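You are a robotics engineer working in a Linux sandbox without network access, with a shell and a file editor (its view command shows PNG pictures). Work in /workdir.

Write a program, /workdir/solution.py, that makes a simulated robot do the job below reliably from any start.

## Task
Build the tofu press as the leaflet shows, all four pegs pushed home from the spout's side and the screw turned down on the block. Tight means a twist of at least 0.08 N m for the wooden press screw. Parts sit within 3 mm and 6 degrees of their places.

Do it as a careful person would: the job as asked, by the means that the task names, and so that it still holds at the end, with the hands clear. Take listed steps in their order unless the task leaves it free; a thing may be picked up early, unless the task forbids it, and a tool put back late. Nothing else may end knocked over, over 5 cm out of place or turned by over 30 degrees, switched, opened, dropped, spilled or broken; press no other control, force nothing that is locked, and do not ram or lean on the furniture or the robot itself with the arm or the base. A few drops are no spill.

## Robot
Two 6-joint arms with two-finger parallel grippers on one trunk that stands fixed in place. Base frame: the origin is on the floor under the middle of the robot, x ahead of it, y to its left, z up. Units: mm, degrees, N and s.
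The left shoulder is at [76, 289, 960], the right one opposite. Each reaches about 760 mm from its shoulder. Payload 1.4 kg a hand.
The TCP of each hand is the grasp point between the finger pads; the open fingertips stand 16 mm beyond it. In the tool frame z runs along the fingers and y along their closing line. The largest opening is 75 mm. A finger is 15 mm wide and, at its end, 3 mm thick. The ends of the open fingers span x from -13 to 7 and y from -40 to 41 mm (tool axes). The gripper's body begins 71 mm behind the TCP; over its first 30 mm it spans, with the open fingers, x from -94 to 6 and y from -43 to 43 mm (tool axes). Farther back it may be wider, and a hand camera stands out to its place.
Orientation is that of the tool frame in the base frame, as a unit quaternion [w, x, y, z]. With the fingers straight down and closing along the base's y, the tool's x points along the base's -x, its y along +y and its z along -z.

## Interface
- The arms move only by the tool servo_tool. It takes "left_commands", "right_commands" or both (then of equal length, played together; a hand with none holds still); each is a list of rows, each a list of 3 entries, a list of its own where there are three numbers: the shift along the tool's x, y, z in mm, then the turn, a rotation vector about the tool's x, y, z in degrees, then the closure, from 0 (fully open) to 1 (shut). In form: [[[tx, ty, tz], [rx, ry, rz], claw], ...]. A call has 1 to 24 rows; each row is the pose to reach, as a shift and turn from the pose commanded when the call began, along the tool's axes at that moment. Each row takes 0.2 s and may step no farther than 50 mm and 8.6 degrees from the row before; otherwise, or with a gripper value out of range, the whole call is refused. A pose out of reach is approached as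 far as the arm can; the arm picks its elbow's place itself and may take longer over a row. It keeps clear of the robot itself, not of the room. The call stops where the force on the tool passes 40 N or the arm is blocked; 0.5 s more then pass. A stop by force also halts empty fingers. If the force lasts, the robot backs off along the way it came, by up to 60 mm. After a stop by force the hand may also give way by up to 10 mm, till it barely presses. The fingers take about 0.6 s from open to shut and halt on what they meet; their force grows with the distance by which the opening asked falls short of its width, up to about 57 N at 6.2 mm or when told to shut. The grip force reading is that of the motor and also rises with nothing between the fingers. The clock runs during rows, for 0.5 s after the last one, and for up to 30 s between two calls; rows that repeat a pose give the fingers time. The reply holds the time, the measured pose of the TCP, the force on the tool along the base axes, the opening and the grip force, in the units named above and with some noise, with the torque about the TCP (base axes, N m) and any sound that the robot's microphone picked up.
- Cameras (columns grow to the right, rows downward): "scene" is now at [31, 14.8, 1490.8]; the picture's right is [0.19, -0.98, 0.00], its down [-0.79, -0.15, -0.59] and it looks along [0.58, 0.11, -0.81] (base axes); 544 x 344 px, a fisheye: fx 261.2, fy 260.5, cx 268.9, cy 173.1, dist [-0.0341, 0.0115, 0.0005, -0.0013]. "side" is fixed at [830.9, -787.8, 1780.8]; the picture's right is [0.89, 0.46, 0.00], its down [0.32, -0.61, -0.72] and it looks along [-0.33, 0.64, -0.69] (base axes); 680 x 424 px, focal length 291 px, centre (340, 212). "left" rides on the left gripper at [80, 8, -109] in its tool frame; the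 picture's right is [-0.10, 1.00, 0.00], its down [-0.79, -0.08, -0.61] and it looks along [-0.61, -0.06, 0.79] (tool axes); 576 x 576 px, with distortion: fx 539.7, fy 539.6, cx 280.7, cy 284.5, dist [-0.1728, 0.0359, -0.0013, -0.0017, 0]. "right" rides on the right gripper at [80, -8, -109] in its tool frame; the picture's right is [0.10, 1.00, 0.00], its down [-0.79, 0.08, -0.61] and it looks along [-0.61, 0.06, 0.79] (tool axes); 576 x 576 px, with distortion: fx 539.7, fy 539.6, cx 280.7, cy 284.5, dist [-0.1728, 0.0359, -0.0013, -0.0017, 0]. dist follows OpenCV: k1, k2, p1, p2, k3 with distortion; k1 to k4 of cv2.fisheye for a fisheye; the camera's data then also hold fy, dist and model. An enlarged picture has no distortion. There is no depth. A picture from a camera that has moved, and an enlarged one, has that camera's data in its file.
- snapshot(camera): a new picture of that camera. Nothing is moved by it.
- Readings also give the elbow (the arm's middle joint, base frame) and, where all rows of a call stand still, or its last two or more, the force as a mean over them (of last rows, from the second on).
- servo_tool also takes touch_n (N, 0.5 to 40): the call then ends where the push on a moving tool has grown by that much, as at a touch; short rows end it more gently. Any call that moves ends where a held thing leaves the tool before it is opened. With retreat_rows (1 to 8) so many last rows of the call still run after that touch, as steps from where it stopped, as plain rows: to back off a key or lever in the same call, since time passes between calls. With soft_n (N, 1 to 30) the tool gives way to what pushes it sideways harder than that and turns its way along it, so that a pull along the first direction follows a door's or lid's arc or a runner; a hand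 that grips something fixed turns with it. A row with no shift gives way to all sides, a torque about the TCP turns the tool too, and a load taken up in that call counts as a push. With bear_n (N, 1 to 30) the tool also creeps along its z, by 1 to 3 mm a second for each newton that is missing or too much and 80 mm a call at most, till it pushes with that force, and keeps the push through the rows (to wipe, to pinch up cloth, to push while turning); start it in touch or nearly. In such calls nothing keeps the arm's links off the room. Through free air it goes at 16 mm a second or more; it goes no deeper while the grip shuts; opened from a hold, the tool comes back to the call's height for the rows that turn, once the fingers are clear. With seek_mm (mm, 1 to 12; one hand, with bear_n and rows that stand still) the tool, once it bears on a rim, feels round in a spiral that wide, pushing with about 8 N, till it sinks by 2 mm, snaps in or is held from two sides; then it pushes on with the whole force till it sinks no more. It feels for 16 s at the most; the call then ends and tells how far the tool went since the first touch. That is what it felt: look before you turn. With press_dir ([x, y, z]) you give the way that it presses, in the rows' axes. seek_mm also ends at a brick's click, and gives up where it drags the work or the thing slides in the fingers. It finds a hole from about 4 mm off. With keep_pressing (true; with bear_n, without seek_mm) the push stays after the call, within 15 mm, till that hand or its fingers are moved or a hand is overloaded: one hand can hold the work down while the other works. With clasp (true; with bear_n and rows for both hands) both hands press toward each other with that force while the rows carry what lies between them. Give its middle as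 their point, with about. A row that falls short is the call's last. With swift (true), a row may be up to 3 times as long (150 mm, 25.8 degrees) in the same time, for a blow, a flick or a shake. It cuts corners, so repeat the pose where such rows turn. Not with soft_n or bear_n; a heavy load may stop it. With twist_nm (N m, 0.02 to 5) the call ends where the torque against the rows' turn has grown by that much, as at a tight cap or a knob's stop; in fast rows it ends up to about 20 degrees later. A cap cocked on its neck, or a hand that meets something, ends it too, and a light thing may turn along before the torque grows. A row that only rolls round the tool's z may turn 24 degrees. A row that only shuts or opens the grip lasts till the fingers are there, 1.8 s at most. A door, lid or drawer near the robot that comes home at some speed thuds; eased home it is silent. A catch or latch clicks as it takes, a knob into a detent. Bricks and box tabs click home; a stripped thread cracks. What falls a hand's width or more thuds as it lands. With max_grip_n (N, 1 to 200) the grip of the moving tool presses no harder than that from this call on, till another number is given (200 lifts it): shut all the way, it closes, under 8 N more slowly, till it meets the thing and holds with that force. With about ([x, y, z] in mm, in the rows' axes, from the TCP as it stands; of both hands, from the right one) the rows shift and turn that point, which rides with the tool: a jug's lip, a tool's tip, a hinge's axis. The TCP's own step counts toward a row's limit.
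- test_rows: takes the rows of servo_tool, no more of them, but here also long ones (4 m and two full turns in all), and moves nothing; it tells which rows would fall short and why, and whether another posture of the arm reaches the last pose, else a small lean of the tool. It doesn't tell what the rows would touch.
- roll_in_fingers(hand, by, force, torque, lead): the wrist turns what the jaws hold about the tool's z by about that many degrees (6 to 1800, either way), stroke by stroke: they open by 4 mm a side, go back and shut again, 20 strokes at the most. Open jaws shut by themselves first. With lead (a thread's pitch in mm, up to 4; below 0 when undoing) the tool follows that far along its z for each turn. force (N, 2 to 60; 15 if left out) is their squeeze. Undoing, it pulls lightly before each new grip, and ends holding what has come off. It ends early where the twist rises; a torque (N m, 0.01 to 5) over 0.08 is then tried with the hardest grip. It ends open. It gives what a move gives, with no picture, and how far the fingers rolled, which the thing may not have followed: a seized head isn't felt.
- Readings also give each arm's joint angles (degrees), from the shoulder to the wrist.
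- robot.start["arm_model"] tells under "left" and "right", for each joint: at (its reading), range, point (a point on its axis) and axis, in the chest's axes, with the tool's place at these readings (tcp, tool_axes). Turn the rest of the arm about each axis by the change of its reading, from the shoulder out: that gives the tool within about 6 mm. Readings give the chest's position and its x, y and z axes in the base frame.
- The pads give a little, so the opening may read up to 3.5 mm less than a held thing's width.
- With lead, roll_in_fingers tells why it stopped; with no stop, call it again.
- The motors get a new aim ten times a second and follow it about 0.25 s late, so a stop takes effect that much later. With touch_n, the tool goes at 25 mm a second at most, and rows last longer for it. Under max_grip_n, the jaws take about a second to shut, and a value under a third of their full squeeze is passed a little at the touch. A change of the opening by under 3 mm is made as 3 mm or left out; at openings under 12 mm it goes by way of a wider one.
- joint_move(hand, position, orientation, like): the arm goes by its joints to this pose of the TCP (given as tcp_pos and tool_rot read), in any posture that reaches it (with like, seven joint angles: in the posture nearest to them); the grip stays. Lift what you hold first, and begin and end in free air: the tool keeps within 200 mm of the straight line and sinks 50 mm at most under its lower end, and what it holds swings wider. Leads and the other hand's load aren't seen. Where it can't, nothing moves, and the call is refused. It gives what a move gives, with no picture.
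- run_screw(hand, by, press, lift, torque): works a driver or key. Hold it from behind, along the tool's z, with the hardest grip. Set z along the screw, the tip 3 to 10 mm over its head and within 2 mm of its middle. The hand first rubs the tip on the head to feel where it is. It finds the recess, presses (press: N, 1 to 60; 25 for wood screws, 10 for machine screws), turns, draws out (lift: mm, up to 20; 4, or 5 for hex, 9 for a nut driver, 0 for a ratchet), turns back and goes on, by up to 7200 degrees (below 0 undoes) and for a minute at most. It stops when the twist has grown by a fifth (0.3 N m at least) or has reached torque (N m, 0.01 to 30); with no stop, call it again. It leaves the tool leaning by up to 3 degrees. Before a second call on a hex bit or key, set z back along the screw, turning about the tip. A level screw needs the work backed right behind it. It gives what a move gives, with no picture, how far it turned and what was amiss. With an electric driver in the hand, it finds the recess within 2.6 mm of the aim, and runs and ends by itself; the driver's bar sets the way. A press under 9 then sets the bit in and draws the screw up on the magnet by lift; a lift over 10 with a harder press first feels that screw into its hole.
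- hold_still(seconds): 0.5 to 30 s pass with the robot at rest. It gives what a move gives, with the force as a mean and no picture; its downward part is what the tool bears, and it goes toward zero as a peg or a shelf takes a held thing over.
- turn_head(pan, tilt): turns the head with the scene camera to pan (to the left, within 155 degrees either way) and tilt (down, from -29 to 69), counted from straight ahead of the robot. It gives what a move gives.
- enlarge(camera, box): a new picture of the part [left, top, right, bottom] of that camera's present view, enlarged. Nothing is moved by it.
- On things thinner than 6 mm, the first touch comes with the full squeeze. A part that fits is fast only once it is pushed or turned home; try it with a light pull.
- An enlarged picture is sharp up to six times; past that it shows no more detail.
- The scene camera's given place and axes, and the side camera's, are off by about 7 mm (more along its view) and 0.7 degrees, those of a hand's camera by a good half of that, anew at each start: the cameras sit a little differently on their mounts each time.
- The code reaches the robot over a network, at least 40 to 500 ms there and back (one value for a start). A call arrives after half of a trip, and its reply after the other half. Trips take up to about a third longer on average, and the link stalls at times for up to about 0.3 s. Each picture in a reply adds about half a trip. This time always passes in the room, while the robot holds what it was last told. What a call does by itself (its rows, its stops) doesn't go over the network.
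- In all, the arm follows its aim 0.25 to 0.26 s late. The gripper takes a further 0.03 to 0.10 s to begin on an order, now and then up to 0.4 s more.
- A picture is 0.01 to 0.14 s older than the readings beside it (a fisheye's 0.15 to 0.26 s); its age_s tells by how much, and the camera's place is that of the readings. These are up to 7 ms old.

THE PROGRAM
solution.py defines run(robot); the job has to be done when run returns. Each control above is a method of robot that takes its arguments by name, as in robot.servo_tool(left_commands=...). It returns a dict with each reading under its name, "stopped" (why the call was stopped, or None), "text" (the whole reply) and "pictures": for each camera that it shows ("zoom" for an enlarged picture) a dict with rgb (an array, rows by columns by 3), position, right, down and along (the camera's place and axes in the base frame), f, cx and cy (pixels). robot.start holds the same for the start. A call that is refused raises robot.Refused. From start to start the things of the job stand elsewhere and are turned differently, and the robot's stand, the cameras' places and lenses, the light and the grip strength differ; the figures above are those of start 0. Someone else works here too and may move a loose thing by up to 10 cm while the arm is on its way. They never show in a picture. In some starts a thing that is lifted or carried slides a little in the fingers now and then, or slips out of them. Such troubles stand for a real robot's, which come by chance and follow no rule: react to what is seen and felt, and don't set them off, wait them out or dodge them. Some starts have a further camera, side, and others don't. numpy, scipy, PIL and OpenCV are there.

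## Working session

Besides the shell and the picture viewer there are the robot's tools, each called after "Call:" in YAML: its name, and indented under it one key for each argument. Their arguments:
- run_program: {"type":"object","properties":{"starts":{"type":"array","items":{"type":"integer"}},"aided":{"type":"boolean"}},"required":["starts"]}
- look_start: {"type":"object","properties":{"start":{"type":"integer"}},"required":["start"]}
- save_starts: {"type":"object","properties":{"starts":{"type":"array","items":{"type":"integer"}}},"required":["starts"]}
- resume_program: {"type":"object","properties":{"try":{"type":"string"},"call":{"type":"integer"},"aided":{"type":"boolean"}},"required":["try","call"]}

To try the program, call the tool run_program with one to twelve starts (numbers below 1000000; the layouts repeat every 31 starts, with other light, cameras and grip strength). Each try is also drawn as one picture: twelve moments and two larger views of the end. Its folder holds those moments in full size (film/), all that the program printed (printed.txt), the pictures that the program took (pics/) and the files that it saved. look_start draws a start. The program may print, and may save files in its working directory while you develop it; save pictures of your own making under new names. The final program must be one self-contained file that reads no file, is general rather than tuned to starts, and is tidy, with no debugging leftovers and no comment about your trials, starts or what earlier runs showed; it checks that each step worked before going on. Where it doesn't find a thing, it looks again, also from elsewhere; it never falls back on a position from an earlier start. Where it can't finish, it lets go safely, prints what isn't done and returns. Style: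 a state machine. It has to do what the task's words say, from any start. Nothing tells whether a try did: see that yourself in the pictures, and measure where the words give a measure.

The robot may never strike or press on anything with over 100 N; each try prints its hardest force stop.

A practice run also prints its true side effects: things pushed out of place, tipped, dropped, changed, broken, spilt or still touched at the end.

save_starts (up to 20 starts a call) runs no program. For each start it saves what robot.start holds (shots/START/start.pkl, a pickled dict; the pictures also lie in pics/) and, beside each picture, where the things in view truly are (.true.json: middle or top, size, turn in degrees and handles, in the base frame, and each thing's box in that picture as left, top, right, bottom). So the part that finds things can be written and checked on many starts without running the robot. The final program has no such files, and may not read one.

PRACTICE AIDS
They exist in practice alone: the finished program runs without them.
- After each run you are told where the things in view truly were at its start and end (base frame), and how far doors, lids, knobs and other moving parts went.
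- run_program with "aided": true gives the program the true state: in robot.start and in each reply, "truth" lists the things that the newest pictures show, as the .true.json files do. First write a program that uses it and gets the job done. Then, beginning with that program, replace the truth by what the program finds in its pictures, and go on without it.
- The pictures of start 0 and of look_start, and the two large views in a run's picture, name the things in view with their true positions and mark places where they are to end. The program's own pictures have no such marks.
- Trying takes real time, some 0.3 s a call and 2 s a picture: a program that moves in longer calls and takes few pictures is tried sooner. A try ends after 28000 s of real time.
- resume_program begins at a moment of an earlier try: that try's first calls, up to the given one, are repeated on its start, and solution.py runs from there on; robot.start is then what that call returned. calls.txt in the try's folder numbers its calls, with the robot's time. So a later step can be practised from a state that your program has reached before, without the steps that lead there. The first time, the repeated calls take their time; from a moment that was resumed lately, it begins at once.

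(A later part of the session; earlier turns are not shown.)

```bash
cd /workdir; awk '$1>=126 && $1<=166' runs/025_start137/dev.txt | grep -v "    move" | cut -c1-230
```

```text
 126  250.0   PRESS rel [-2.5  4.4 17.6] [ 0.  -0.1  0.2] tips [-2.5  4.7 17.7]
 126  250.0   CROSS rel [-2.5  4.4 17.6] [ 0.  -0.1  0.2] tips [-2.5  4.7 17.7]
 127  251.7   PRESS rel [-0.2  0.7  7.2] [ 0.3 -0.2 -0. ] tips [-0.2  0.7  7.5]
 128  253.2   PRESS rel [ 0.2  2.  -0.7] [ 0.4 -0.1  0.3] tips [ 0.2  2.3 -0.5]
 129  253.2   look left 0.2s base:54 uprig:90 long:76 end:83 hand [ 0.3 -1.9  1.1][-0.  -0.1 -0.3] | 
 130  253.2   look head 0.2s right:90 base:75 grate:80 lid:85 long:66 end:67  | 
 130  253.2   OBSERVE rel [ 0.5 -0.2  0.2] [ 0.4 -0.1 -0.1] tips [ 0.5 -0.3  0.4]
 132  257.1   jaws (np.float64(32.0),) -> 31.9 hand [ 0.  -0.1  0.1][ 0. -0.  0.]
 134  259.4   look left 0.2s base:68 uprig:87 uprig:82 long:81 long:71 end:79 hand [ 1.5  0.3 -0.7][0.1 0.2 0. ] | 
 134  259.4 SEATED end board [ 0.5 -0.4  0.4] [ 0.  -0.   0.1]
 134  259.4 CHOOSE
 134  259.4 PLAN end board left cost 0.3 w12 [558.2 329.  794.1] [-0.   0.3 -0.9] step 3 (1, 1) 0
 134  259.4 FETCH
 137  267.4   look left 0.2s left:56 end:69 block:71 peg:83 peg:84 hand [ 0.4  0.  -0.1][ 0.2 -0.1 -0.1] | 
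 139  269.3   look left 0.2s left:56 end:71 block:69 peg:87 peg:83 hand [ 0.1 -1.1 -0.2][ 0.1 -0.1 -0.1] | 
 141  273.9   jaws (0,) -> 11.3 hand [ 0.1 -0.2 -0.1][ 0. -0.  0.]
 143  276.0   look left 0.5s left:53 end:67 screw:68 peg:57 peg:58 hand [ 0.2 -0.3  0.4][ 0.2  0.3 -0.2] | end b[1.7 0.2 3.2][ 0.9 -2.8  0.4]
 143  276.0 FIT
 146  283.9   look left 0.2s left:86 right:65 base:88 uprig:86 long:81 end:74 end:58 hand [ 1.9  0.4 -0.3][-0.1 -0.2  0.3] | end b[ 2.6 -0.   0.3][ 0.1  1.7 -0.3]
 148  286.1   look left 0.2s left:87 right:67 base:88 long:82 end:74 end:60 hand [ 1.3  1.  -0.4][ 0.  -0.1  0.1] | 
 149  286.1   look head 0.5s left:83 base:77 long:76 long:90 end:71 end!33  | 
 149  286.1   OBSERVE rel [ 1.1 -1.8 65.8] [-12.1   0.4   0.3] tips [ 1.  -1.6 64.1]
 149  286.1   ALIGN rel [ 1.1 -1.8 65.8] [-12.1   0.4   0.3] tips [ 1.  -1.6 64.1]
 150  291.8   ENTER rel [ 0.1 -3.3 67.3] [-1.2 -0.7 -0.4] tips [ 0.1 -3.8 68. ]
 151  293.3   PRESS rel [ 1.5 -0.7 66.9] [-0.9 -0.3  0.2] tips [ 1.5 -0.5 67.3]
 152  293.3   look left 0.2s left:87 right:81 base:84 long:73 long:98 end:68 hand [-0.4 -2.3  0.5][-0.2 -0.1 -0.3] | 
 153  293.3   look head 0.8s left:85 base:80 long:77 long:88 end:79 end!33  | 
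 153  293.3   OBSERVE rel [ 0.  -3.2 67.1] [-1.3  0.3  0.1] tips [-0.  -3.1 66.6]
 154  298.7   PRESS rel [-1.5 -4.8 66.3] [-0.7  0.1 -0.1] tips [-1.5 -5.  66.1]
 155  302.4   PRESS rel [-7.1  5.7 44.9] [2.  1.9 0.2] tips [-7.1  6.  42.8]
 156  303.8   PRESS rel [-0.5  2.8 39. ] [0.1 0.1 0.2] tips [-0.5  3.  39. ]
 157  305.2   PRESS rel [-2.4  0.1 36.9] [0.2 0.1 0.1] tips [-2.4  0.2 36.9]
 158  305.2   look left 0.2s left:83 base:59 long:47 long:56 end:52 hand [-0.2  1.2  0.3][ 0.  -0.2  0. ] | end b[ 0.5 -0.  -0.5][ 0.   0.9 -0.3]
 159  305.2   look head 0.9s left:88 base:81 long:30 long!37 end:67 end!17  | 
 159  305.2   OBSERVE rel [-3.3  1.6 37.5] [0.1 0.9 0.3] tips [-3.3  2.  36.4]
 160  310.6   PRESS rel [-5.   0.3 34.6] [ 0.7  1.1 -0.3] tips [-5.  -0.1 33.4]
 161  310.6   look left 0.3s left:85 base:83 long:70 long!7 end:57 hand [ 1.3 -0.1  0.1][-0.2  0.1  0.1] | 
 162  310.6   look head 0.7s left:88 base:81 long:79 long!13 end:67 end!23  | 
 162  310.6   OBSERVE rel [-4.2  0.3 34.9] [ 0.4  1.6 -0.1] tips [-4.2  0.1 33. ]
 163  315.2   PRESS rel [-0.4  2.4 36.6] [-0.6 -0.4 -0.1] tips [-0.4  2.3 37. ]
 164  317.9   PRESS rel [ 0.6 -0.8 37.6] [-0.5 -1.  -0.2] tips [ 0.6 -1.  38.8]
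 165  320.6   PRESS rel [ 1.8  0.8 37.5] [-0.9 -1.   0.1] tips [ 1.8  0.9 38.6]
 166  323.2   PRESS rel [ 0.5 -1.2 37.8] [-0.7 -1.3 -0.2] tips [ 0.5 -1.5 39.4]
```

```bash
cd /workdir; wc -l src/*; cat src/70_skills*
```

```text
   239 src/10_geometry.py
   198 src/20_parts.py
   375 src/30_belief.py
   291 src/40_arm.py
   206 src/50_survey.py
   285 src/55_world.py
   411 src/60_plan.py
   373 src/70_skills.py
   202 src/80_machine.py
    22 src/e1.py
    48 src/e2.py
    68 src/e3.py
    36 src/e4.py
    38 src/e5.py
    39 src/e6.py
    21 src/e7.py
    25 src/x_base.py
   154 src/x_dev.py
    31 src/x_kin.py
    12 src/x_log.py
    21 src/x_y.py
  3095 total


# ---------------------------------------------------------------- handling the parts

def wound(T, angle):
    """The screw's pose after a clockwise turn."""
    return shifted(turned(T, -angle * EZ), -angle * PITCH / 360 * EZ)


class Hands:
    """What the arms can do: go somewhere, take hold, fit a part, let go."""
    TIGHT_LAG = 2.2

    def __init__(self, world):
        self.world, self.planner = world, Planner(world)

    def travel(self, arm, goal, opening):
        """Go through free air to a posture, slowing down at each corner of the way; the fingers move once they are clear."""
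        path, last = [], arm.q
        for k, corner in enumerate(self.planner.way(arm, goal, opening)):
            if np.abs(corner - last).max() > 0.1:
                count = int(1.25 * len(arm.spaced(last, [corner], 44, 7.6))) + 2
                share = np.arange(1, count + 1) / count
                path += list(last + (corner - last) * (share - np.sin(2 * np.pi * share) / 4 / np.pi)[:, None])
            last = corner
            if k == 0 and not arm.held and abs(opening - arm.width) > 2:
                arm.follow(path)
                path, arm.claw = [], 1 - opening / arm.OPEN
        arm.follow(path)
        if arm.held:
            self.check_hold(arm)
            arm.held.shake([1.5, 0.1, 1.5, 0.2, 2.5, 0.2])

    def park(self, arm):
        if not arm.parked:
            self.travel(arm, arm.parking, arm.width)

    def clear(self, arm):
        """Let go of anything between the fingers, draw them back and park."""
        if not arm.parked:
            arm.ease()
            arm.held = None
            if arm.claw == 1 and arm.width > 3:
                arm.jaws(arm.width + 14)
            arm.glide([arm.pose @ frame((0, 0, -Planner.STANDOFF))], 8, free=False)
            self.park(arm)

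    def go(self, arm, pose, opening=0.0):
        """Bring the tool to a pose, with the other arm out of the way."""
        goal, room = arm.solve(pose)
        if room < -3:
            raise Trouble(f"the {arm.name} arm does not reach")
        for other in self.world.arms:
            if other is not arm:
                self.park(other)
        self.travel(arm, goal, opening)

    def check_hold(self, arm):
        if arm.width < arm.span - 2.5:
            raise Trouble(f"the {arm.held.name} has slipped out of the {arm.name} hand")

    def confirm(self, arm, part):
        """Look at a part with a hand; if that does not bear it out, or the base where it shows, with the head as well."""
        world = self.world
        scores = {world.base: 1, part: 0, **world.look(arm, watch=[part])}
        for body in dict.fromkeys([part, world.base]):
            if scores[body] < body.least and world.look(None, body.middle, watch=[body]).get(body, 0) < body.least:
                raise Trouble(f"the {body.name} is not where it was expected")
        return scores

    def take(self, move):
        """Put the open fingers around a part, as it is seen from near by, and shut them on it.

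        Tells whether it did; it does not if the part turns out to lie otherwise than the plan had it.
        """
        arm, part = move.arm, move.part
        if part.parent is self.world.table:
            part.shake([1.5, 1.5, 0, 0, 0, 1.5])
        offset, planned = move.start @ move.grip, carry(part.world(), part.kind.probes)

        def tool(back=0.0):
            return part.world() @ offset @ frame((0, 0, -back))

        opening, brink = self.planner.opening(move, tool(), 3.5), self.planner.brink(move)
        self.go(arm, tool(Planner.STANDOFF), opening)
        self.confirm(arm, part)
        if np.abs(carry(part.world(), part.kind.probes) - planned).max() > 9:
            return False
        arm.glide([tool(brink)], 5)
        self.confirm(arm, part)
        arm.settle(tool(brink), vec(3, 3, 3) - 1.8 * np.abs(tool()[:3, 1]), 3)
        for back in np.linspace(brink, 0, 2 + (opening < move.width + 15))[1:]:
            arm.glide([tool(back)], 6)
            short = length(gap(tool(back), arm.pose)[0])
            if short > np.clip(brink - back - 9, 6, 10):
                raise Trouble(f"the {arm.name} hand has met something on its way to the {part.name}")
        arm.settle(tool(0 if short < 6 else short + 1), 2.2, 2)
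        arm.jaws(0)
        if not -5 < arm.width - move.width < 2.5:
            arm.jaws(opening)
            raise Trouble(f"the {arm.name} hand has missed the {part.name}")
        arm.span = arm.width
        if part.parent is self.world.table and part is not self.world.base:
            seen = inverse(arm.pose) @ tool()
            pinched = frame(seen[:3, 3] * (1, 0, 1), turn(turn_of(seen) * EY))
            part.put(arm.pose @ pinched @ inverse(move.grip), [1.2, 0.25, max(short - 3, 1.2), 0.5, 2, 0.5], arm.hand, np.zeros(3))
            arm.held, part.origin = part, part.world()
        return True

    def lift(self, arm, height=Planner.LIFT):
        arm.load = arm.held.kind.weight
        arm.glide([shifted(arm.pose, height * EZ)], 6)
        self.check_hold(arm)
        self.confirm(arm, arm.held)

    def let_go(self, move):
        """Open the fingers and draw them back the way they point."""
        arm = move.arm
        arm.ease()
        arm.held = None
        arm.jaws(self.planner.opening(move, arm.pose))
        arm.glide([arm.pose @ frame((0, 0, -Planner.STANDOFF))], 8, free=False)

    def lay_down(self, move):
        arm, part = move.arm, move.part

        def tool(height):
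            return shifted(move.end, height * EZ) @ inverse(part.pose)

        self.go(arm, tool(Planner.LIFT))
        self.confirm(arm, part)
        arm.glide([tool(5)], 6)
        arm.glide([tool(-2.5)], 2.5, free=False)
        if (arm.pose - tool(0))[2, 3] > 8:
            raise Trouble(f"something lies where the {part.name} was to be laid")
        self.world.lay(part, part.world(), 2, 2)
        self.let_go(move)
        self.confirm(arm, part)

    def drag(self, move):
        """Slide the base, held by a socket, over the table."""
        arm, base = move.arm, self.world.base
        offset = inverse(arm.pose) @ base.world()
        for _ in range(3):
            shift, rot = gap(base.world(), move.end)
            if length(shift[:2]) < 15 and abs(rot[2]) < 7:
                break
            weight = BASE_WEIGHT + sum(part.kind.weight for part in self.world.parts if part.parent is base)
            arm.glide([move.end @ inverse(offset)], 9, push=(0.68 * weight * unit(shift * (1, 1, 0)), offset[:3, 3]), free=False)
            self.world.lay(base, arm.pose @ offset, 4, 3)
        self.let_go(move)
        self.confirm(arm, base)

    def rake(self, arm, part, pose, pull):
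        """Hook the open fingers behind a part that is too far to be gripped, and draw it nearer."""
        def tool(height):
            return shifted(part.world() @ offset, height * EZ)

        offset = inverse(part.world()) @ pose
        self.go(arm, tool(40), Planner.RAKE)
        self.confirm(arm, part)
        arm.glide([tool(24)], 5)
        arm.settle(tool(24), 2.0, 2)
        arm.glide([tool(0)], 6)
        start = arm.pose
        arm.glide([shifted(tool(0), pull)], 9, push=(0.8 * unit(pull), vec(0, 0, 12)), free=False)
        moved = (arm.pose[:3, 3] - start[:3, 3]) * (1, 1, 0)
        self.world.lay(part, shifted(part.world(), moved - 8 * unit(pull)), 5, 5)
        arm.glide([shifted(arm.pose, 4 * EZ - 6 * unit(pull)), shifted(arm.pose, 45 * EZ)], 8)
        self.confirm(arm, part)

    def push_home(self, peg):
        """Push a peg that is caught in its hole with the shut fingertips, ever harder, until its head is home."""
        world = self.world
        arm, local = self.planner.poke(peg)

        def tool(back):
            return world.seat(peg.step) @ frame((-back, 0, 0)) @ local

        def left():
            return -(inverse(world.seat(peg.step)) @ arm.pose @ inverse(local))[0, 3]

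        self.go(arm, tool(world.left(peg) + 26), Planner.PEEK)
        self.confirm(arm, peg)
        arm.jaws(0)
        arm.glide([tool(world.left(peg) + 7)], 5)
        arm.settle(tool(world.left(peg) + 7), 2.0, 3, FINGERTIP[None])
        for force in (1, 3, 6, 9):
            arm.glide([tool(-1.5)], 4, push=(force * world.seat(peg.step)[:3, 0], FINGERTIP), free=False)
            if left() < 0.8 and force > 1:
                break
        rest = np.clip(left(), 0, max(world.left(peg), 0))
        peg.put(world.seat(peg.step) @ peg.step.pose(rest) @ peg.twin, [1.5, 0.4, 0.4, 0.5, 0.5, 0.5], world.base)
        world.base.shake([1.5, 0.7, 0, 0, 0, 0.4])
        arm.glide([tool(rest + 26)], 6, free=False)
        arm.jaws(Planner.PEEK)
        self.confirm(arm, peg)

    def twist(self, move):
        """Turn the screw on by the wrist, in ever smaller steps as it nears the block. Tells whether it is tight.

        The wrist is a soft spring: once the screw stands, the tool lags behind its aim.
        """
        arm, screw, least = move.arm, move.part, self.TIGHT_LAG + 1
        grip, done, stands = inverse(screw.world()) @ arm.pose, 0.0, 0
        while stands < 2 and (stands or done < move.end - least):
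            room = self.world.headroom() - done * PITCH / 360
            goal = done + (least if stands else max(min(25 * (room - 1.8), move.end - done), least))
            angles = np.linspace(done, goal, int((goal - done) / 15) + 2)[1:]
            arm.glide([wound(screw.world(), angle) @ grip for angle in angles], 11, push=(-0.5 * EZ, np.zeros(3)), free=False,
                      twist_nm=0.6 if goal - done > 2 * least else 5)
            done = -gap(screw.world() @ grip, arm.pose)[1][2]
            stands = stands + 1 if goal - done > self.TIGHT_LAG else 0
        screw.put(wound(screw.world(), done), [0.5, 0.5, 0.15, 0.5, 0.5, 3], self.world.base)
        self.let_go(move)
        self.confirm(arm, screw)
        return stands > 0


class Fitting:
    """Brings a held part into its seat."""

    def __init__(self, hands, move, step):
        self.hands, self.world, self.move, self.step = hands, hands.world, move, step
        self.arm, self.part = move.arm, move.part
        self.signs, self.upset, self.lead = move.signs, False, np.zeros(3)

    def tool(self, relative):
        """The tool's pose that puts the part in a pose relative to its seat."""
        return self.world.seat(self.step) @ relative @ self.move.end @ inverse(self.part.pose)

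    def relative(self):
        return inverse(self.world.seat(self.step)) @ self.part.world() @ inverse(self.move.end)

    def left(self):
        """How far the hindmost of the part's leading corners is from home."""
        return ((self.step.tips - carry(self.relative(), self.step.tips)) @ self.step.way).max()

    def strayed(self):
        """How far the part's leading corners are to the side of their way."""
        return (carry(self.relative(), self.step.tips) - self.step.tips) * (1 - np.abs(self.step.way))

    def beside(self):
        """Whether the part is beside its way rather than in it."""
        return np.abs(self.strayed()).max() > 7

    def tips(self):
        """The part's leading corners in the tool's frame."""
        return carry(self.part.pose @ inverse(self.move.end), self.step.tips)

    def observe(self):
        """Look from two sides, and note whether a part that is to take this one has been upset."""
        scores = self.hands.confirm(self.arm, self.part)
        self.upset = any(scores.get(self.world.holder(host), 1) < 0.25 for host, _ in self.step.hosts)
        self.world.look(None, carry(self.arm.pose, self.tips().mean(0)))

    def align(self):
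        """Hover before the opening, and check that the arm reaches all the way with the part as it is now held."""
        step, arm, hover = self.step, self.arm, shifted(self.step.hover(self.signs), self.lead)
        arm.glide([self.tool(hover)], 4)
        self.observe()
        route = np.array([self.tool(pose) for pose in step.entry(self.signs) + [step.pose(self.move.short)]])
        if arm.solve(route)[1].min() < 3 - 1.5 * self.hands.planner.daring:
            raise Trouble(f"the arm does not reach all the way with the {self.part.name} held like this")
        arm.settle(self.tool(hover), 1.6 + 1.2 * np.abs(step.way), 4, self.tips())

    def enter(self):
        self.arm.glide([self.tool(shifted(pose, self.lead)) for pose in self.step.entry(self.signs)], 2.5, free=False)

    def press(self, poses, force, pace=5.0):
        way = self.world.seat(self.step)[:3, :3] @ self.step.way
        self.arm.glide([self.tool(pose) for pose in poses], pace, push=(force * way, self.tips().mean(0)), free=False)
        self.hands.check_hold(self.arm)

    def wiggle(self, left, size):
        """Poses that circle and rock about the part's way."""
        first, second = np.roll(np.abs(self.step.way), 1), np.roll(np.abs(self.step.way), 2)
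        reach = max(self.step.corner.max(), 25)
        return [shifted(turned(self.step.pose(left), 40 * size / reach * np.sin(2 * angle) * self.step.way, self.step.tip),
                        size * (np.cos(angle) * first + np.sin(angle) * second))
                for angle in np.linspace(0, 2 * np.pi, 9)] + [self.step.pose(left)]

    def drift(self):
        """The way that the soft arm goes sideways, in the seat's axes, for each mm that a straight push moves the part."""
        arm, point, axes = self.arm, self.tips().mean(0), self.world.seat(self.step)[:3, :3]
        pushed = arm.q + arm.give(arm.q, axes @ self.step.way, point)
        moved = (carry(arm.forward(pushed), point) - carry(arm.forward(arm.q), point)) @ axes
        return moved / (moved @ self.step.way) - self.step.way

    def cross(self):
        """Set the part down on the slots' edges, a little to one side and the other, until it passes. Tells whether it did.

        It bears straight down on them, since the least drag tips the boards over.
        """
        step, drift, flat = self.step, self.drift(), vec(1, 0.5, 0)
        error = 0.7 * flat * self.relative()[:3, 3]
        for peck, side in enumerate((0, 0, -1, 1, -1.8, 1.8, -0.5, 0.5, -2.6, 2.6, -3.4, 3.4, -4.2, 4.2, -5, 5)):
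            spot = vec(side, self.world.rng.normal(0, 0.4), 0)
            poses = [shifted(step.pose(step.crossing - down), spot - error + drift * np.clip(down - 0.5, 0, 6))
                     for down in (-4, -3, 0.5, 6.5, 11)]
            self.press(poses[:-1], 0, 3)
            if self.left() < step.crossing - 3.5:
                self.press(poses[-1:], 0, 3)
                if self.left() < step.crossing - 7.5:
                    return True
            else:
                error = np.clip(error + 0.6 * flat * (self.relative()[:3, 3] - spot), -4, 4)
            if peck % 4 == 3:
                self.review()
                if self.upset:
                    break
        return False

    def review(self):
        """Look again after the part has met with resistance."""
        self.part.shake([0.5, 0.1, 0.5, 0.3, 1, 0.3])
        self.world.base.shake([0.4, 0.4, 0, 0, 0, 0.15])
        self.observe()

    def descend(self, end, last_push):
        """Go on in stages until so many mm are left; where the part sticks, wiggle and push harder. Tells whether it got there."""
        step = self.step
        stalls, stage, best = 0, 9, self.left()
        for _ in range(20):
            before = self.left()
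            gate = max([gate for gate in step.gates if gate < before + 4], default=-np.inf)
            goal = max(before - stage, end - 1, gate - 6)
            if stalls:
                self.press(self.wiggle(max(before - 3, end - 1), 1.5 + min(stalls, 3)), 0.6 + stalls, 3)
            else:
                self.press([step.pose(goal)], last_push * (goal < end))
            free = best - self.left() > (2.5 if stalls else max(0.6 * (before - goal), 2.5))
            stalls, stage, best = 0 if free else stalls + 1, 18 if free and not stalls else 9, min(best, self.left())
            if stalls % 2 or self.left() < end + 3:
                self.review()
                if self.beside() or self.left() < end + 2.4 + (1.1 if step.crossing else 0.3) * stalls:
                    return not self.beside()
                best = max(best, self.left() - 1)
            if stalls >= (3 if self.upset or best > step.depth - 3 else 5):
                break
        return self.part.name == "peg" and self.left() < step.shorts[-1] + 4

    def withdraw(self):
        """Draw the part back out. A tip that has slid off to one side will start from the other."""
        if self.beside() and not self.step.lean.any():
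            self.lead = np.clip(self.lead - 0.25 * self.strayed().mean(0), -4, 4)
        back = max(self.step.depth + 3 - self.left(), 0)
        start = self.relative() if self.beside() else self.step.pose(self.left())
        self.arm.glide([self.tool(shifted(start, -back * self.step.way))], 5, free=False)

    def attempt(self):
        """One try from the hover; the part is drawn back out unless it got home."""
        home = False
        self.align()
        try:
            self.enter()
            if not self.step.crossing or self.descend(self.step.crossing + 5, 0) and self.cross():
                home = self.descend(self.move.short, 1)
        finally:
            if not home:
                self.withdraw()
        return home

    def run(self):
        self.hands.go(self.arm, self.tool(self.step.hover(self.signs, 14)))
        self.hands.confirm(self.arm, self.part)
        if not any(self.attempt() for _ in range(4) if not self.upset):
            raise Trouble(f"the {self.part.name} does not go in")
        home = self.world.seat(self.step) @ self.step.pose(max(self.left(), 0) * (self.part.name == "peg")) @ self.move.end
        self.part.put(between(self.part.world(), home, 0.7), [0.6, 0.6, 0.8, 0.5, 0.5, 0.5], self.world.base)
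        self.part.step, self.part.twin, self.part.grudges = self.step, self.move.end, 0.0
        self.hands.let_go(self.move)
        self.hands.confirm(self.arm, self.part)
```

```bash
cd /workdir; cat src/80_machine*
```

```text
# ---------------------------------------------------------------- the state machine

class Job:
    """Each state is a method that does its part and names the next state. Any trouble leads to recover."""
    MOST_TROUBLES, MOST_STATES = 16, 400

    def __init__(self, robot):
        self.world = World(robot)
        self.hands = Hands(self.world)
        self.planner = self.hands.planner
        self.state, self.move, self.step = "start", None, None
        self.states = self.troubles = self.fumbles = self.pushes = self.strokes = 0
        self.tight, self.unsure = False, []

    def run(self):
        while self.state:
            self.advance()
        self.report()

    def advance(self):
        self.states += 1
        try:
            self.state = getattr(self, self.state)()
        except (Trouble, self.world.robot.Refused, ValueError, IndexError, cv2.error) as trouble:
            print(f"{self.state}: {trouble}")
            if self.state in ("fetch", "fit", "lay_down", "tighten") and isinstance(self.move, Move):
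                self.planner.resent(self.move)
            self.troubles += 1
            self.state = "recover" if self.troubles < self.MOST_TROUBLES + 5 else None

    def report(self):
        missing = [f"{step.kind.name} not fitted" for step in STEPS if not self.world.holder(step)]
        missing += ["peg not home"] * len(self.proud(3)) + ["screw not tight"] * (not self.tight)
        print("Not done: " + ", ".join(missing) if missing else "The press is built and its screw is tight.")

    def proud(self, by):
        return [part for part in self.world.parts if part.name == "peg" and part.step and self.world.left(part) > by]

    def allowance(self):
        """How far a peg may stand out before it gets a push: more while the screw is under way, and after each push."""
        first, most = (2.1, 2.8) if self.tight else (3.5, 3.8) if self.strokes else (1.3, 3.8)
        return min(first + 0.2 * self.pushes, most)

    def start(self):
        for arm in self.world.arms:
            self.hands.park(arm)
        self.world.aim_head()
        self.world.survey()
        return "calibrate"

    def calibrate(self):
        """Learn how each camera sits on its hand and how the joints are off, by looking at the fingers and the kit."""
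        world = self.world
        x, y, z = world.base.middle
        for arm in world.arms:
            for out, yaw, tilt, opening in ((60, 0, 0, 75), (40, 45, 15, 25), (-110, -35, 25, 50)):
                R = turn(yaw * arm.side * EZ) @ turn(-tilt * EY) @ DOWN
                self.hands.go(arm, frame((min(x - 170, 400), y - arm.side * (170 + out), z + 150), R), opening)
                world.look(arm, fingers=True, tries=8)
        return "choose"

    def choose(self):
        """Plan the next move: push a peg home, bring the base to its berth, or take the leaflet's next step."""
        world, planner = self.world, self.planner
        self.move, self.fumbles = None, 0
        if self.troubles >= self.MOST_TROUBLES or self.states > self.MOST_STATES:
            return "finish"
        if world.changed:
            return "recover"
        if self.unsure or self.proud(self.allowance()):
            return "push_home"
        self.pushes = 0
        if self.tight:
            return "finish"
        if not world.base.known:
            raise Trouble("the base is not found")
        berth = planner.berth()
        if berth is not None:
            self.step = None
            for part in planner.blockers(berth)[:1]:
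                self.move = planner.away(part, berth)
                return self.chosen(part)
            self.move = planner.haul(berth)
            if self.move:
                return "fetch"
        step = next((step for step in STEPS if not world.holder(step)), None)
        if step is None:
            return "tighten"
        parts = [part for part in world.lying() if part.kind is step.kind]
        if not parts:
            self.step = step
            return "search"
        self.move, self.step = planner.toward(parts, step)
        return self.chosen(min(parts, key=lambda part: part.middle[0]))

    def chosen(self, part):
        """Go on with the planned move. Without one, rake the part nearer; failing that too, clear a neighbour away."""
        planner = self.planner
        if self.move:
            return "fetch"
        self.move = planner.hook(part)
        if self.move:
            return "rake"
        for other in planner.neighbours(part) * (planner.daring > 1):
            self.move, self.step = planner.away(other, self.world.base.world()), None
            if self.move:
                return "fetch"
        planner.daring, part.known = min(planner.daring + 1, 3), False
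        raise Trouble(f"the {part.name} is out of reach")

    def search(self):
        """The next step's part is not found on the table: it may have fallen into its place."""
        part = next(part for part in self.world.parts if part.kind is self.step.kind and not part.known)
        for arm in self.world.arms:
            self.hands.park(arm)
        self.world.suppose(part, self.step, self.world.SEEN + 0.08)
        if not part.known:
            raise Trouble(f"no {part.name} is found")
        return "choose"

    def rake(self):
        self.hands.rake(*self.move)
        return "choose"

    def fetch(self):
        if not self.hands.take(self.move):
            return "choose"
        if self.move.part is self.world.base:
            return "drag"
        self.hands.lift(self.move.arm)
        return "fit" if self.step else "lay_down"

    def drag(self):
        self.hands.drag(self.move)
        return "choose"

    def lay_down(self):
        self.hands.lay_down(self.move)
        return "choose"

    def fit(self):
        Fitting(self.hands, self.move, self.step).run()
        self.planner.daring = 0
        return "inspect" if self.world.astray(self.move.part) or self.step is STEPS[-1] else "choose"

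    def push_home(self):
        peg = self.unsure.pop() if self.unsure else max(self.proud(0), key=self.world.left)
        self.pushes += 1
        self.hands.push_home(peg)
        if self.pushes > 5 and peg in self.proud(2.8):
            raise Trouble("the peg does not go home")
        return "inspect" if self.tight and not self.unsure else "choose"

    def tighten(self):
        """One stroke of the screw. Turning works the beam's pegs out a little, so they get another push at the end."""
        world = self.world
        self.move = self.planner.stroke(world.holder(STEPS[-1]))
        self.strokes += 1
        if self.hands.take(self.move) and self.hands.twist(self.move):
            if world.headroom() > 4:
                raise Trouble("the screw sticks over the block")
            self.tight, self.unsure = True, [world.holder(step) for step in STEPS[-3:-1]]
        return "inspect" if self.tight or self.strokes % 4 == 0 else "choose"

    def inspect(self):
        for arm in self.world.arms:
            self.hands.park(arm)
        self.world.inspect()
        return "choose"

    def recover(self):
        """Lay down what a hand still holds, get the hands clear and take stock."""
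        world, lost = self.world, None
        for arm in world.arms:
            if arm.held and (arm.width < arm.span - 2.5 or self.fumbles > 1):
                lost = arm.held
                world.loose(lost, False)
            elif arm.held:
                return "put_down"
            self.hands.clear(arm)
        if lost and self.step and length((lost.middle - world.seat(self.step)[:3, 3])[:2]) < 60:
            world.suppose(lost, self.step, world.SURE)
        world.survey()
        return "inspect"

    def put_down(self):
        """Lay a part down at a free place or where it came from; there first, if something else has been moved."""
        self.fumbles += 1
        anywhere = self.fumbles == 1 + self.world.changed
        self.move = (anywhere and self.planner.aside(self.move)) or self.move._replace(end=self.move.part.origin)
        self.hands.lay_down(self.move)
        return "recover"

    def finish(self):
        for arm in self.world.arms:
            self.hands.clear(arm)


def run(robot):
    Job(robot).run()
```

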